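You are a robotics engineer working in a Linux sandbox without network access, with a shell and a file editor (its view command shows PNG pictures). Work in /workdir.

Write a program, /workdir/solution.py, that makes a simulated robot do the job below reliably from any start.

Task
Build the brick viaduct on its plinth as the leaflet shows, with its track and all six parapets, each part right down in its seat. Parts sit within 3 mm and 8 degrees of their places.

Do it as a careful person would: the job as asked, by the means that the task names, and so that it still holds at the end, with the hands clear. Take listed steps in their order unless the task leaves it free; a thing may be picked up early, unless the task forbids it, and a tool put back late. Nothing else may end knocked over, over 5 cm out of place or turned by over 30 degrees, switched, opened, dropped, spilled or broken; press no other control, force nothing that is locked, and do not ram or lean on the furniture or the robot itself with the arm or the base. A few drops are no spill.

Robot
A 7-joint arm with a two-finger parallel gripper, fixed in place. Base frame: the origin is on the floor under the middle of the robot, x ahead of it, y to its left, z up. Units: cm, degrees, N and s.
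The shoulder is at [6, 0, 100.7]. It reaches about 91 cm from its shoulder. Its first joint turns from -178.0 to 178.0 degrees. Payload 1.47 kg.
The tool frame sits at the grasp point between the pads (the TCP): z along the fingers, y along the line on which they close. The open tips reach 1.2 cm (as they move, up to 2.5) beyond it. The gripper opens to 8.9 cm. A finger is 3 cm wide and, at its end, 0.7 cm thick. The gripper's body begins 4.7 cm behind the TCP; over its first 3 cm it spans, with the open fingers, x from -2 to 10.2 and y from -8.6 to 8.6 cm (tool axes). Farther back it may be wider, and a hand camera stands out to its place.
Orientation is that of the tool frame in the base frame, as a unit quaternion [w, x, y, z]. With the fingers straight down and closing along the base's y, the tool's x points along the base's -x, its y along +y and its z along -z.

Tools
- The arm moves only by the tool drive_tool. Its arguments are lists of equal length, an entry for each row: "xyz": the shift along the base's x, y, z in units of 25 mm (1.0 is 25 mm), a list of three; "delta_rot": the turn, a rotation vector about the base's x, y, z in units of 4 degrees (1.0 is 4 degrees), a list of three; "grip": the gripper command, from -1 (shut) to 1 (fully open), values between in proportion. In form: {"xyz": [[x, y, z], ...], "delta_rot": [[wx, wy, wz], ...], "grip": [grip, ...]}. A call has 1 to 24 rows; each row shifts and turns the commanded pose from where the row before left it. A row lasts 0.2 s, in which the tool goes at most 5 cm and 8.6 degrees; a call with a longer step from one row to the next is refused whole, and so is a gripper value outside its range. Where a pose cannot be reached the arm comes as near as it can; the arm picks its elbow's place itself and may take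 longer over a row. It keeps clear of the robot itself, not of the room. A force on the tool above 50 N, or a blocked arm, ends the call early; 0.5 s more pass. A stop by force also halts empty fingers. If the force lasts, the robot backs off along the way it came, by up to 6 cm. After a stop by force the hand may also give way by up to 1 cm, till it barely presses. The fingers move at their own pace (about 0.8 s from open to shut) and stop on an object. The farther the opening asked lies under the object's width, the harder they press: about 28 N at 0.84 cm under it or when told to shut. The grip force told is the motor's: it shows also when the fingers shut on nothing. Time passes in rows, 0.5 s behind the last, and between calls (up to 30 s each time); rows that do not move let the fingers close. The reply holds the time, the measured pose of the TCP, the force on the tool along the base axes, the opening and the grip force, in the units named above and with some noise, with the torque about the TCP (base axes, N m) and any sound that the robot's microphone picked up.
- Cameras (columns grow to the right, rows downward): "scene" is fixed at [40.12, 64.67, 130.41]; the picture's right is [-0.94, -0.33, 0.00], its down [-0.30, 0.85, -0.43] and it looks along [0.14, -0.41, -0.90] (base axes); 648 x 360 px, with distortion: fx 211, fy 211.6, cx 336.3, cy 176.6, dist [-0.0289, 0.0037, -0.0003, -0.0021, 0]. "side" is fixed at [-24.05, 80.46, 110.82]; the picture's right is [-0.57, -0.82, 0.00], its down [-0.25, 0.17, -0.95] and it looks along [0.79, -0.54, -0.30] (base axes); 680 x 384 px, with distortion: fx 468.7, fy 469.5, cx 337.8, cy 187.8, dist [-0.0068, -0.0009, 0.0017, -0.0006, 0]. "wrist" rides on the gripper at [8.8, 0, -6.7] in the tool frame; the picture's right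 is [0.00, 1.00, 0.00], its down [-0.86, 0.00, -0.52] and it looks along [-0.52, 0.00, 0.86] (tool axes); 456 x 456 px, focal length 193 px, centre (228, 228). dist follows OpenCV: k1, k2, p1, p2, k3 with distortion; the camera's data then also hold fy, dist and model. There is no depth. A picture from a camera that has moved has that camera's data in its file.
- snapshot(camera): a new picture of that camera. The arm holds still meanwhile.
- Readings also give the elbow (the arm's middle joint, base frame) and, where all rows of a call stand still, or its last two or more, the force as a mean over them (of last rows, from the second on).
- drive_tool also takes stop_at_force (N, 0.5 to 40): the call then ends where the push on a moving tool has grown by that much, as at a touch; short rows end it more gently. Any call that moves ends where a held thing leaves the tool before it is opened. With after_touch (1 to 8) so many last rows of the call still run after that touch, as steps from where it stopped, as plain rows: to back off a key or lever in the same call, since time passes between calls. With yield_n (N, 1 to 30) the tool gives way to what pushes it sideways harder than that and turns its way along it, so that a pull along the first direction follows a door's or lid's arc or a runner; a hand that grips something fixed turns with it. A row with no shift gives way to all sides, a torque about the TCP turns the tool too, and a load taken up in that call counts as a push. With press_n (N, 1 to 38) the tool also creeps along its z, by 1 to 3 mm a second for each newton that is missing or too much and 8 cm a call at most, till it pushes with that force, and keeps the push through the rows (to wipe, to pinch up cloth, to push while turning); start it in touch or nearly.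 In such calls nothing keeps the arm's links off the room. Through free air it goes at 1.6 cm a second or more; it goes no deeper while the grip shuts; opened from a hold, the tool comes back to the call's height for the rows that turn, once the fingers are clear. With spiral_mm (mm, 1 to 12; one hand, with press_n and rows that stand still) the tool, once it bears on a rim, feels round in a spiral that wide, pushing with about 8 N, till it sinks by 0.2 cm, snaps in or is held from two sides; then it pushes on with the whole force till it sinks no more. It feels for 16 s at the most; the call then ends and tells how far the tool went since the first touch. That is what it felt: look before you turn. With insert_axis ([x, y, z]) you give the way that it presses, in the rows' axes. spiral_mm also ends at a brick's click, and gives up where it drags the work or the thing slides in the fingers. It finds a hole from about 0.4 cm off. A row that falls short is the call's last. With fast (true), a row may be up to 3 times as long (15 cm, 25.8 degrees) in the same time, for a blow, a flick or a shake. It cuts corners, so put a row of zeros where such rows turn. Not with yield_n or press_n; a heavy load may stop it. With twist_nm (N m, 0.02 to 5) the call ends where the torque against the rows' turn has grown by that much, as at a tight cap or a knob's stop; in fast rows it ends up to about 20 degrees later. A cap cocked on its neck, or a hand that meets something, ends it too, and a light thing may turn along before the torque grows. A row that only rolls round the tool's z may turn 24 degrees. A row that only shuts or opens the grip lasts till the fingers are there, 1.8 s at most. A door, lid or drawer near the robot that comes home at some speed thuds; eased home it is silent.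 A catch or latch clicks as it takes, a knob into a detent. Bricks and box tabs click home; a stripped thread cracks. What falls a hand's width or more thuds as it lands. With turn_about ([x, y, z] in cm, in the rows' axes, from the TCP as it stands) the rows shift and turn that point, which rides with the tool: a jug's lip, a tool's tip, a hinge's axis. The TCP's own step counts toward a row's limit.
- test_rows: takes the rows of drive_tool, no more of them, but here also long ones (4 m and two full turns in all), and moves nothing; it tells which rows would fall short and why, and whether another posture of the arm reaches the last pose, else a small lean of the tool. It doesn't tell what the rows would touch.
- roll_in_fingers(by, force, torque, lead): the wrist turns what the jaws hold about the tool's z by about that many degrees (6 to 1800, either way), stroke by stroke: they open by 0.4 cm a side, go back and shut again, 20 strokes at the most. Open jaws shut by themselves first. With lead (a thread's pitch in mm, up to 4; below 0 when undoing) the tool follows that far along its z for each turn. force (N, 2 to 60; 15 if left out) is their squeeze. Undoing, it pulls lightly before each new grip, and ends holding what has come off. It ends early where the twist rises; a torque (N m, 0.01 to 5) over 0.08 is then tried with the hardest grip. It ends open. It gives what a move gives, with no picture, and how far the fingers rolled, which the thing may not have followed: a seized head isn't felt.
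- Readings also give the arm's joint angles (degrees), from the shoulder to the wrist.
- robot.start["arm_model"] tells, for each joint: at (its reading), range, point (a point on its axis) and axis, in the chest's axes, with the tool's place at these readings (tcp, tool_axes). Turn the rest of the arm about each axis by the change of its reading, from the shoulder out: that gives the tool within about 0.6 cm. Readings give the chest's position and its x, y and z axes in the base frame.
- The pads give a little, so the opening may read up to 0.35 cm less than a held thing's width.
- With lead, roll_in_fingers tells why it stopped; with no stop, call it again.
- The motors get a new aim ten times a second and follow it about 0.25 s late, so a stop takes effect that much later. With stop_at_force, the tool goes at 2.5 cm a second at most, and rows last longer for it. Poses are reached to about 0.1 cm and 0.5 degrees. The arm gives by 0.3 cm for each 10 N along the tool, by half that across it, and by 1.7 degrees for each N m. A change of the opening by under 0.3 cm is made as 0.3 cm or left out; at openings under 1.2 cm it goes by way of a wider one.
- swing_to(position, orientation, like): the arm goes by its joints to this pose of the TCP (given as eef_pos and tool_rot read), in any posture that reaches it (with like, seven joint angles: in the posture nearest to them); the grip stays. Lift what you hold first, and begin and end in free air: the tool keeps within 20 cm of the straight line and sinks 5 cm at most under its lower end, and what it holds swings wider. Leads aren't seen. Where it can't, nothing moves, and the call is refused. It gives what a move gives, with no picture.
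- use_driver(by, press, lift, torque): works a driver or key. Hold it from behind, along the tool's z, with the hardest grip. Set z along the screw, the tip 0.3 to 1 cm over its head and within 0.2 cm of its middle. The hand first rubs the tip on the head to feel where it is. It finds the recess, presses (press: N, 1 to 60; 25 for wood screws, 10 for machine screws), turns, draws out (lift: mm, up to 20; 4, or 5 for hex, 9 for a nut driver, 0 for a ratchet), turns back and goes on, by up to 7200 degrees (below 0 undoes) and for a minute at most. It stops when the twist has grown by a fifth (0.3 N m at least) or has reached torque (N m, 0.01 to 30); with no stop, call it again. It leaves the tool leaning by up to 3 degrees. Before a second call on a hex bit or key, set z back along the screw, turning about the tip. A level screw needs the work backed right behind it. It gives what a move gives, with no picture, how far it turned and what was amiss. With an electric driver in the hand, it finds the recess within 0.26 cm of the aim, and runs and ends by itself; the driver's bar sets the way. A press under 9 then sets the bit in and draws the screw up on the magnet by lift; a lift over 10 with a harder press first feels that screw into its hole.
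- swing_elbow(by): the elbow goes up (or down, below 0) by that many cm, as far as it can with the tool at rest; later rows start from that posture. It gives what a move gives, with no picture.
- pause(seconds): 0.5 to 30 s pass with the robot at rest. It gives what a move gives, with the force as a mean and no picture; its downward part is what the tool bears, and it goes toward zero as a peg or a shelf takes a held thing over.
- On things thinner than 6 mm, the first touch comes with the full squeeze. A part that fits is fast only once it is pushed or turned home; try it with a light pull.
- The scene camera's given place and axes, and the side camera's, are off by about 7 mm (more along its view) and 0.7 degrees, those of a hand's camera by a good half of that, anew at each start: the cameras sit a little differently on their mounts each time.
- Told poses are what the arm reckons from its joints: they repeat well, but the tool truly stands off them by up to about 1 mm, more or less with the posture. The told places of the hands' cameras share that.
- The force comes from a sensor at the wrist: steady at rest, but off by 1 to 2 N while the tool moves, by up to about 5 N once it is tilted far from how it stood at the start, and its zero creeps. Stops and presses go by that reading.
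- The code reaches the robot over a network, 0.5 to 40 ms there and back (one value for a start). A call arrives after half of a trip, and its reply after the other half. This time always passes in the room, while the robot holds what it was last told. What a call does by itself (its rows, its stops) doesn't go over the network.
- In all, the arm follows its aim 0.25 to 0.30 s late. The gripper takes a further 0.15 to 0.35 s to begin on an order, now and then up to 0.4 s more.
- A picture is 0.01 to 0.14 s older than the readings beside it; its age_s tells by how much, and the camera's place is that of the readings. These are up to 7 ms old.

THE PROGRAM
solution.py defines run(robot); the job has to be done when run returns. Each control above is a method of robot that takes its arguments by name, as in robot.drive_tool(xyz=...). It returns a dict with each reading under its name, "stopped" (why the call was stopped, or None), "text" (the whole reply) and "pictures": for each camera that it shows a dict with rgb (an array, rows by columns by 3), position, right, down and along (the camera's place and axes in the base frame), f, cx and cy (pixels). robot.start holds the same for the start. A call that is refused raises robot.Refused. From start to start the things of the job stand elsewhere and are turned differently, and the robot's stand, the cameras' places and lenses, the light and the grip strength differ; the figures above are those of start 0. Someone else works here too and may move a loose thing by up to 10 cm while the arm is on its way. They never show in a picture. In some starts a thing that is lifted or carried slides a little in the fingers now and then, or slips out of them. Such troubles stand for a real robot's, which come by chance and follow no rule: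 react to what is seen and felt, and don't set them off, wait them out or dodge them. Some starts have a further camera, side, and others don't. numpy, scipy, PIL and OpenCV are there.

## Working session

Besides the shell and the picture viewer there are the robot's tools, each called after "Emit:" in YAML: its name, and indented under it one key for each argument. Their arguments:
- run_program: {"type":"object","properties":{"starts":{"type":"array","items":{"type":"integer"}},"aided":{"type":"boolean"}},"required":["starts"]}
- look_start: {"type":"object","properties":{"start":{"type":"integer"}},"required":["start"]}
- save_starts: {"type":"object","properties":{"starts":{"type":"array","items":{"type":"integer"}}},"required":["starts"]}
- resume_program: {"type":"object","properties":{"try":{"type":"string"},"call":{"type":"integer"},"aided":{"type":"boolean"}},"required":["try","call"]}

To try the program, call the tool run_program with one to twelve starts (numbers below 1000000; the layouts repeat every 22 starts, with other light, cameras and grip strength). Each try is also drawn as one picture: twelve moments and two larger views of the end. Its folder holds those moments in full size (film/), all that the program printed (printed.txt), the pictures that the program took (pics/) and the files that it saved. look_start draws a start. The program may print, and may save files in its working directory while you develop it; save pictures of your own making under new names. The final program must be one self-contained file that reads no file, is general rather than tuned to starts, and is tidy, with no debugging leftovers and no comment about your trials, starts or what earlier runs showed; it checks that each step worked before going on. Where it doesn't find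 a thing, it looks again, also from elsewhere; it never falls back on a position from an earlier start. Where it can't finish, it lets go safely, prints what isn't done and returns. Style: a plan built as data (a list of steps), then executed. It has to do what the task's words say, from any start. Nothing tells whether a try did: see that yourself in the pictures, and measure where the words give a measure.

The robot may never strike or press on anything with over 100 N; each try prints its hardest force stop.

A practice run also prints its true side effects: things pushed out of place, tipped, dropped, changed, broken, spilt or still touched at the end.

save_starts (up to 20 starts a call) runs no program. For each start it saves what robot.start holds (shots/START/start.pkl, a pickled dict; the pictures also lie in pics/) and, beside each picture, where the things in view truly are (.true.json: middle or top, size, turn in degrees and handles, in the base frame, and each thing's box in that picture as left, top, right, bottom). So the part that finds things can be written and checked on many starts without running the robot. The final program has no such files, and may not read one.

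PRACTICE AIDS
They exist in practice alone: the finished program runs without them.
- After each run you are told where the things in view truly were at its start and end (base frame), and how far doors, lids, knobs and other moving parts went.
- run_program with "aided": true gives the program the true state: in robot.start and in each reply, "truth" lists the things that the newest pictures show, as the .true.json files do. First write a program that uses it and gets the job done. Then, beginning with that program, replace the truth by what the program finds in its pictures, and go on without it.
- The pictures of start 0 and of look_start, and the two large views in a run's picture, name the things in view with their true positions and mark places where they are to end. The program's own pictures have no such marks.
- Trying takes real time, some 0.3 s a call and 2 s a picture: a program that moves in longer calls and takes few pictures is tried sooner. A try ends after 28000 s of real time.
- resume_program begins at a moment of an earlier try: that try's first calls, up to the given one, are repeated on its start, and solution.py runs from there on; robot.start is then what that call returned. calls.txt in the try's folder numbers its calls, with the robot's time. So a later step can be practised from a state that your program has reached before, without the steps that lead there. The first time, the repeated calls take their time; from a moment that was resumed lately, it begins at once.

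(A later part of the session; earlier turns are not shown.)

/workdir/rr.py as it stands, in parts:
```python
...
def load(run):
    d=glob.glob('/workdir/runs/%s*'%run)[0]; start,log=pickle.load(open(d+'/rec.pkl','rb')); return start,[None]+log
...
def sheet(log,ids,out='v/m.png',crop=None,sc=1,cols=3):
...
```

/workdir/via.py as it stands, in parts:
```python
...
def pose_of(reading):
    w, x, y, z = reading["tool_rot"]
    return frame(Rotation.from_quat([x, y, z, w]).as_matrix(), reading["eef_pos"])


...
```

```bash
cd /workdir; python - <<'E'
import rr,numpy as np
s,l=rr.load('013_start8')
for i in list(range(853,859))+list(range(909,925)):
    n,k,o=l[i]
    if isinstance(o,str): print(i,n,np.round(k['position'],1),np.round(k['like']),o[:90]); continue
    if n=='snapshot': continue
    print(i,n[:5],np.round(np.sum(k['xyz'],0)*2.5,1) if 'xyz' in k else '',np.round(np.sum(k['delta_rot'],0)*4) if 'xyz' in k else '',o['eef_pos'],o['joint angles'],o['width'],o['stopped'])
print(l[856][2]['text'][:600])
rr.sheet(l,[614,657,669,791,840,911],sc=1)
s,l=rr.load('013_start10')
for i in range(len(l)-1,0,-1):
    if l[i][0]!='snapshot' and not isinstance(l[i][2],str) and l[i][2]['stopped'] is None and 'xyz' in l[i][1]: pass
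E
grep -n "fell short" -B6 runs/013_start10/diag.txt | cut -c1-170 | grep -v confirm
```

```text
853 drive [0.  0.  0.8] [0. 0. 0.] [47.0, -10.47, 93.89] [-11.8, -7.0, -2.4, 129.5, -0.3, 57.5, -104.3] 0.56 None
855 drive [ 0.2 -0.5 -1.3] [3. 0. 0.] [47.28, -11.04, 93.19] [-12.3, -5.2, -3.8, 128.6, 2.7, 57.3, -107.8] 0.56 None
856 drive [-0.1  0.  -0.5] [0. 0. 0.] [47.34, -10.97, 93.06] [-12.3, -5.3, -3.8, 129.1, 3.0, 56.5, -107.9] 0.56 None
857 drive [0. 0. 2.] [0. 0. 0.] [47.06, -10.97, 94.1] [-12.3, -6.0, -4.1, 127.9, 3.4, 59.2, -108.4] 0.56 None
858 drive [0. 0. 0.] [0. 0. 0.] [47.05, -10.96, 94.1] [-12.3, -6.1, -4.1, 127.9, 3.3, 59.2, -108.3] 8.88 None
909 drive [ 0.   0.  -2.3] [0. 0. 0.] [47.04, -10.12, 93.43] [-9.3, -7.9, 0.0, 132.0, -12.1, 54.9, 87.5] 0.56 stopped in row 5: the force on the tool changed by as much as was asked; the commanded pose now lies on the row's line, as far along as the tool got
910 drive [0.  0.  0.9] [0. 0. 0.] [46.94, -10.12, 94.34] [-9.3, -8.7, 0.0, 131.2, -12.0, 56.4, 87.2] 0.56 None
912 drive [0. 0. 2.] [0. 0. 0.] [46.9, -10.13, 96.33] [-9.2, -10.0, 0.1, 129.2, -11.5, 59.8, 86.5] 0.56 None
914 drive [0.  0.  7.3] [0. 0. 0.] [46.97, -10.14, 103.6] [-9.1, -12.5, 0.3, 119.6, -10.4, 71.6, 84.4] 0.56 None
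915 swing   [49.33, -49.82, 103.63] [-47.3, 30.2, -2.8, 67.4, 2.1, 72.4, -5.0] 0.56 None
916 drive [  0.   0. -16.] [0. 0. 0.] [49.38, -49.76, 87.72] [-48.4, 34.5, -0.8, 87.0, 1.3, 48.4, -4.8] 0.56 None
918 drive [ 5.7 -5.9 -4.8] [37. 37. -0.] [51.1, -51.54, 86.01] [-48.3, 65.7, -1.2, 31.5, 0.7, 89.5, -3.9] 0.56 None
919 drive [-1.   1.1  2. ] [0. 0. 0.] [49.99, -50.28, 87.59] [-48.1, 55.8, -1.3, 46.7, 0.7, 84.6, -4.0] 0.56 None
921 drive [-0.9  1.1  5.6] [0. 0. 0.] [49.21, -49.38, 93.65] [-48.0, 50.8, -1.5, 45.5, 0.7, 90.3, -4.0] 0.56 None
922 swing_to [ 55.2 -48.7  93.6] [ -38.   31.    0.   90.  -45.   43. -100.] it found no way there; nothing moved
923 drive [-0.9  1.1  4. ] [0. 0. 0.] [48.26, -48.33, 97.58] [-47.9, 47.3, -1.7, 45.2, 0.8, 94.5, -4.1] 0.56 None
924 swing_to [ 55.2 -48.7  97.6] [ -38.   28.    0.   87.  -42.   47. -105.] it found no way there; nothing moved
t: 1410.2
eef_pos: [47.34, -10.97, 93.06]
tool_rot: [-0.014, 0.706, 0.708, 0.021]
wrist_force: [-1.1, 2.2, 15.3]
ft_torque: [-0.29, 0.15, -0.07]
width: 0.56
grip_force: 26.9
joint angles: [-12.3, -5.3, -3.8, 129.1, 3.0, 56.5, -107.9]
elbow: [8.4, -0.89, 130.39]
joints allow a turn about the tool's z of: [280.0, -60.0]
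chest position: [-0.04, 0.0, 100.69]
chest axes: [[1.0, 0.0, 0.0003], [0.0, 1.0, -0.0001], [-0.0003, 0.0001, 1.0]]
stops so far: 1, the hardest at 55 N
749-2076 2898   sight [0.03, -0.04, 0.0] 0.94 
750-2084 2910   hold [0.44, -0.06, -0.36] [0.0, 5.3, -0.1] [0.65, 0.75, 0.74, 0.68] 
751-2086 2913   insert (0, 0) gap 1.0 True seat [0.03, -0.23] F [-0.3, -0.6, -0.2] w 0.55
752-2088 2914   hold [0.25, -0.04, -1.15] [0.0, -5.4, -0.2] [0.64, 0.7, 0.79, 0.8] 
753-2091 2916   insert (0, 0) gap 2.19 True seat [0.07, -0.04] F [-1.2, -0.5, 0.8] w 0.55
754-2093 2917   hold [-0.06, 0.02, -0.65] [-0.1, -11.7, 0.1] [0.54, 0.5, 0.55, 0.55] 
755:2095 2919 !! near right parapet: the hand fell short
756:2096 2920 !! near right parapet: the hand fell short
```

View /workdir/v/m.png

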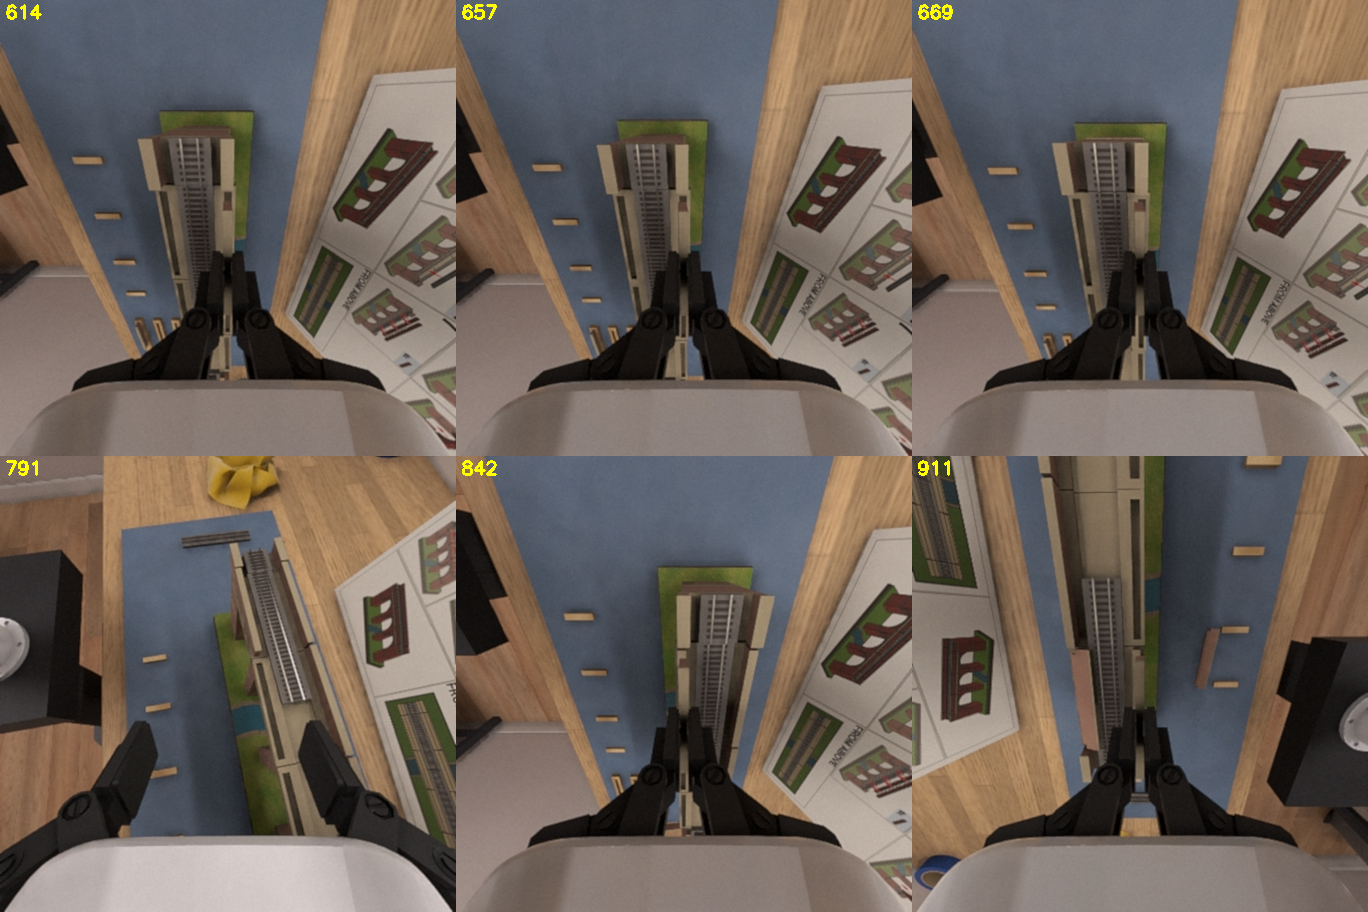

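```bash
cd /workdir; python - <<'E'
import rr,numpy as np,via
for run,ids in (('013_start10',(57,115,345,420,424,428,432,488,644,648,652,848,959)),('013_start8',(386,412,617,645,650,702))):
    s,l=rr.load(run)
    for i in ids:
        j=i-1
        while l[j][0]=='snapshot': j-=1
        a,b=l[j][2],l[i][2]; R=via.pose_of(b)[:3,:3]
        print(i,np.round((np.array(b['wrist_force'])-a['wrist_force'])@R,1),np.round((np.array(b['ft_torque'])-a['ft_torque'])@R,3), np.round(np.array(a['ft_torque'])@R,3))
import collections
s,l=rr.load('013_start8'); t0=0; T=collections.Counter(); N=collections.Counter()
for n,k,o in l[1:400]:
    key=n if n!='drive_tool' else 'touch' if 'stop_at_force' in k else 'grip' if not np.any(k['xyz']) else 'short' if np.linalg.norm(np.sum(k['xyz'],0))<0.3 else 'move'
    N[key]+=1
    if 't' in o: T[key]+=o['t']-t0; t0=o['t']
print(N,T)
E
```

```text
57 [-0.1  0.2 -1.8] [-0.049  0.035 -0.01 ] [ 0.014 -0.028 -0.   ]
115 [ 0.   0.1 -0. ] [ 0.021  0.007 -0.02 ] [ 0.    -0.014  0.01 ]
345 [0.1 0.1 0. ] [ 0.007 -0.007  0.01 ] [-0.028 -0.014 -0.02 ]
420 [-0.2  0.2 -1.5] [ 0.001 -0.042 -0.   ] [-0.042 -0.015 -0.01 ]
424 [-0.1  0.1 -1.1] [-0.027 -0.071 -0.01 ] [-0.035 -0.007  0.   ]
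428 [-0.  -0.1 -0.5] [ 0.015 -0.042  0.02 ] [-0.035 -0.007 -0.01 ]
432 [ 0.1 -0.1 -1.1] [ 0.001 -0.057 -0.   ] [-0.049 -0.008 -0.01 ]
488 [ 0.1 -0.1 -0.6] [-0.007 -0.021  0.   ] [0.021 0.035 0.   ]
644 [ 0.  -0.3 -1. ] [ 0.   -0.    0.01] [-0.001  0.071 -0.01 ]
648 [-0.1 -0.   0.2] [0.028 0.014 0.02 ] [-0.001  0.057 -0.01 ]
652 [-0.1 -0.1 -0.5] [ 0.021  0.036 -0.   ] [-0.001  0.071 -0.01 ]
848 [ 0.1  0.  -0.9] [ 0.015 -0.056 -0.01 ] [-0.007 -0.05  -0.   ]
959 [-0.1  0.1 -0.4] [0.042 0.    0.01 ] [-0.071  0.07  -0.01 ]
386 [-0.1  0.1 -0.7] [ 0.02 -0.01 -0.01] [-0.09   0.049 -0.01 ]
412 [-0.5  0.1 -0.7] [-0.006 -0.02   0.021] [-0.042  0.08  -0.003]
617 [ 0.1 -0.3 -1. ] [ 0.011 -0.01  -0.009] [ 0.11  -0.03   0.001]
645 [ 0.1 -0.4 -1.2] [ 0.02  0.01 -0.02] [ 0.13 -0.01  0.  ]
650 [-0.1 -0.1 -1.2] [0.01 0.02 0.01] [ 0.11  -0.031 -0.006]
702 [-0.3 -0.1 -0.7] [0.01 0.04 0.  ] [ 0.08 -0.06  0.  ]
Counter({'swing_to': 99, 'snapshot': 98, 'move': 70, 'grip': 63, 'touch': 39, 'short': 30}) Counter({'swing_to': 346.8000000000003, 'grip': 117.8999999999998, 'touch': 100.99999999999991, 'move': 86.49999999999996, 'short': 25.90000000000009})
```

```bash
cd /workdir; python - <<'E'
import rr,numpy as np,via
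s,l=rr.load('013_start10')
seen=set()
for t in s['truth']:
    if t['name'] not in seen: seen.add(t['name']); print({k:v for k,v in t.items() if k!='box'})
o=[x for x in l[1:] if x[0]=='snapshot'][-30][2]
for x in l[1:][::-1]:
    if x[0]=='snapshot' and len(x[2].get('truth') or [])>12: 
        for t in x[2]['truth']: print(t['name'],t['centre'],t['tilt'])
        break
for k,v in via.SHAPES.items(): print(k,v.size)
E
```

```text
{'name': 'viaduct abutment', 'centre': [32.0, 45.7, 81.6], 'size': [4.0, 5.2, 12.9], 'yaw': -115.0, 'tilt': 0, 'foot_top_z': [75.2, 88.1]}
{'name': 'viaduct pier', 'centre': [26.2, 60.4, 80.6], 'size': [2.0, 4.9, 10.9], 'yaw': -73.0, 'tilt': 0, 'foot_top_z': [75.2, 86.1]}
{'name': 'viaduct track', 'centre': [35.4, 26.9, 76.3], 'size': [13.5, 2.5, 0.8], 'yaw': -45.0, 'tilt': 0, 'foot_top_z': [75.9, 76.7]}
{'name': 'viaduct arch', 'centre': [75.0, 18.4, 77.6], 'size': [8.3, 4.0, 4.8], 'yaw': -45.0, 'tilt': 0, 'foot_top_z': [75.2, 80.0]}
{'name': 'deck slab', 'centre': [11.5, 46.5, 75.8], 'size': [8.9, 5.6, 1.2], 'yaw': -153.0, 'tilt': 0, 'foot_top_z': [75.2, 76.4]}
{'name': 'parapet wall', 'centre': [58.4, 1.7, 76.4], 'size': [8.8, 0.6, 1.7], 'yaw': -45.0, 'tilt': 0, 'foot_top_z': [75.5, 77.2]}
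viaduct abutment [42.1, 42.1, 83.0] 0
viaduct pier [49.2, 35.0, 82.0] 0
viaduct track [27.1, 51.6, 75.6] 0
viaduct abutment [62.6, 21.6, 83.0] 0
viaduct pier [55.5, 28.7, 82.0] 0
viaduct track [57.2, 27.1, 88.5] 0
viaduct arch [52.4, 31.9, 85.2] 0
deck slab [46.0, 38.3, 87.8] 0
parapet wall [54.0, 33.4, 88.8] 0
parapet wall [60.3, 27.1, 88.8] 0
viaduct arch [58.7, 25.5, 85.2] 0
deck slab [52.4, 31.8, 87.8] 0
parapet wall [47.6, 40.0, 88.8] 0
parapet wall [44.4, 36.7, 88.8] 0
viaduct arch [46.0, 38.3, 85.2] 0
deck slab [58.7, 25.5, 87.8] 0
abutment [ 4.   5.2 12.9]
pier [ 2.   4.9 10.9]
arch [8.28 4.   4.8 ]
deck [8.92 5.6  1.2 ]
track [13.46  2.5   0.8 ]
parapet [8.78 0.58 1.7 ]
```

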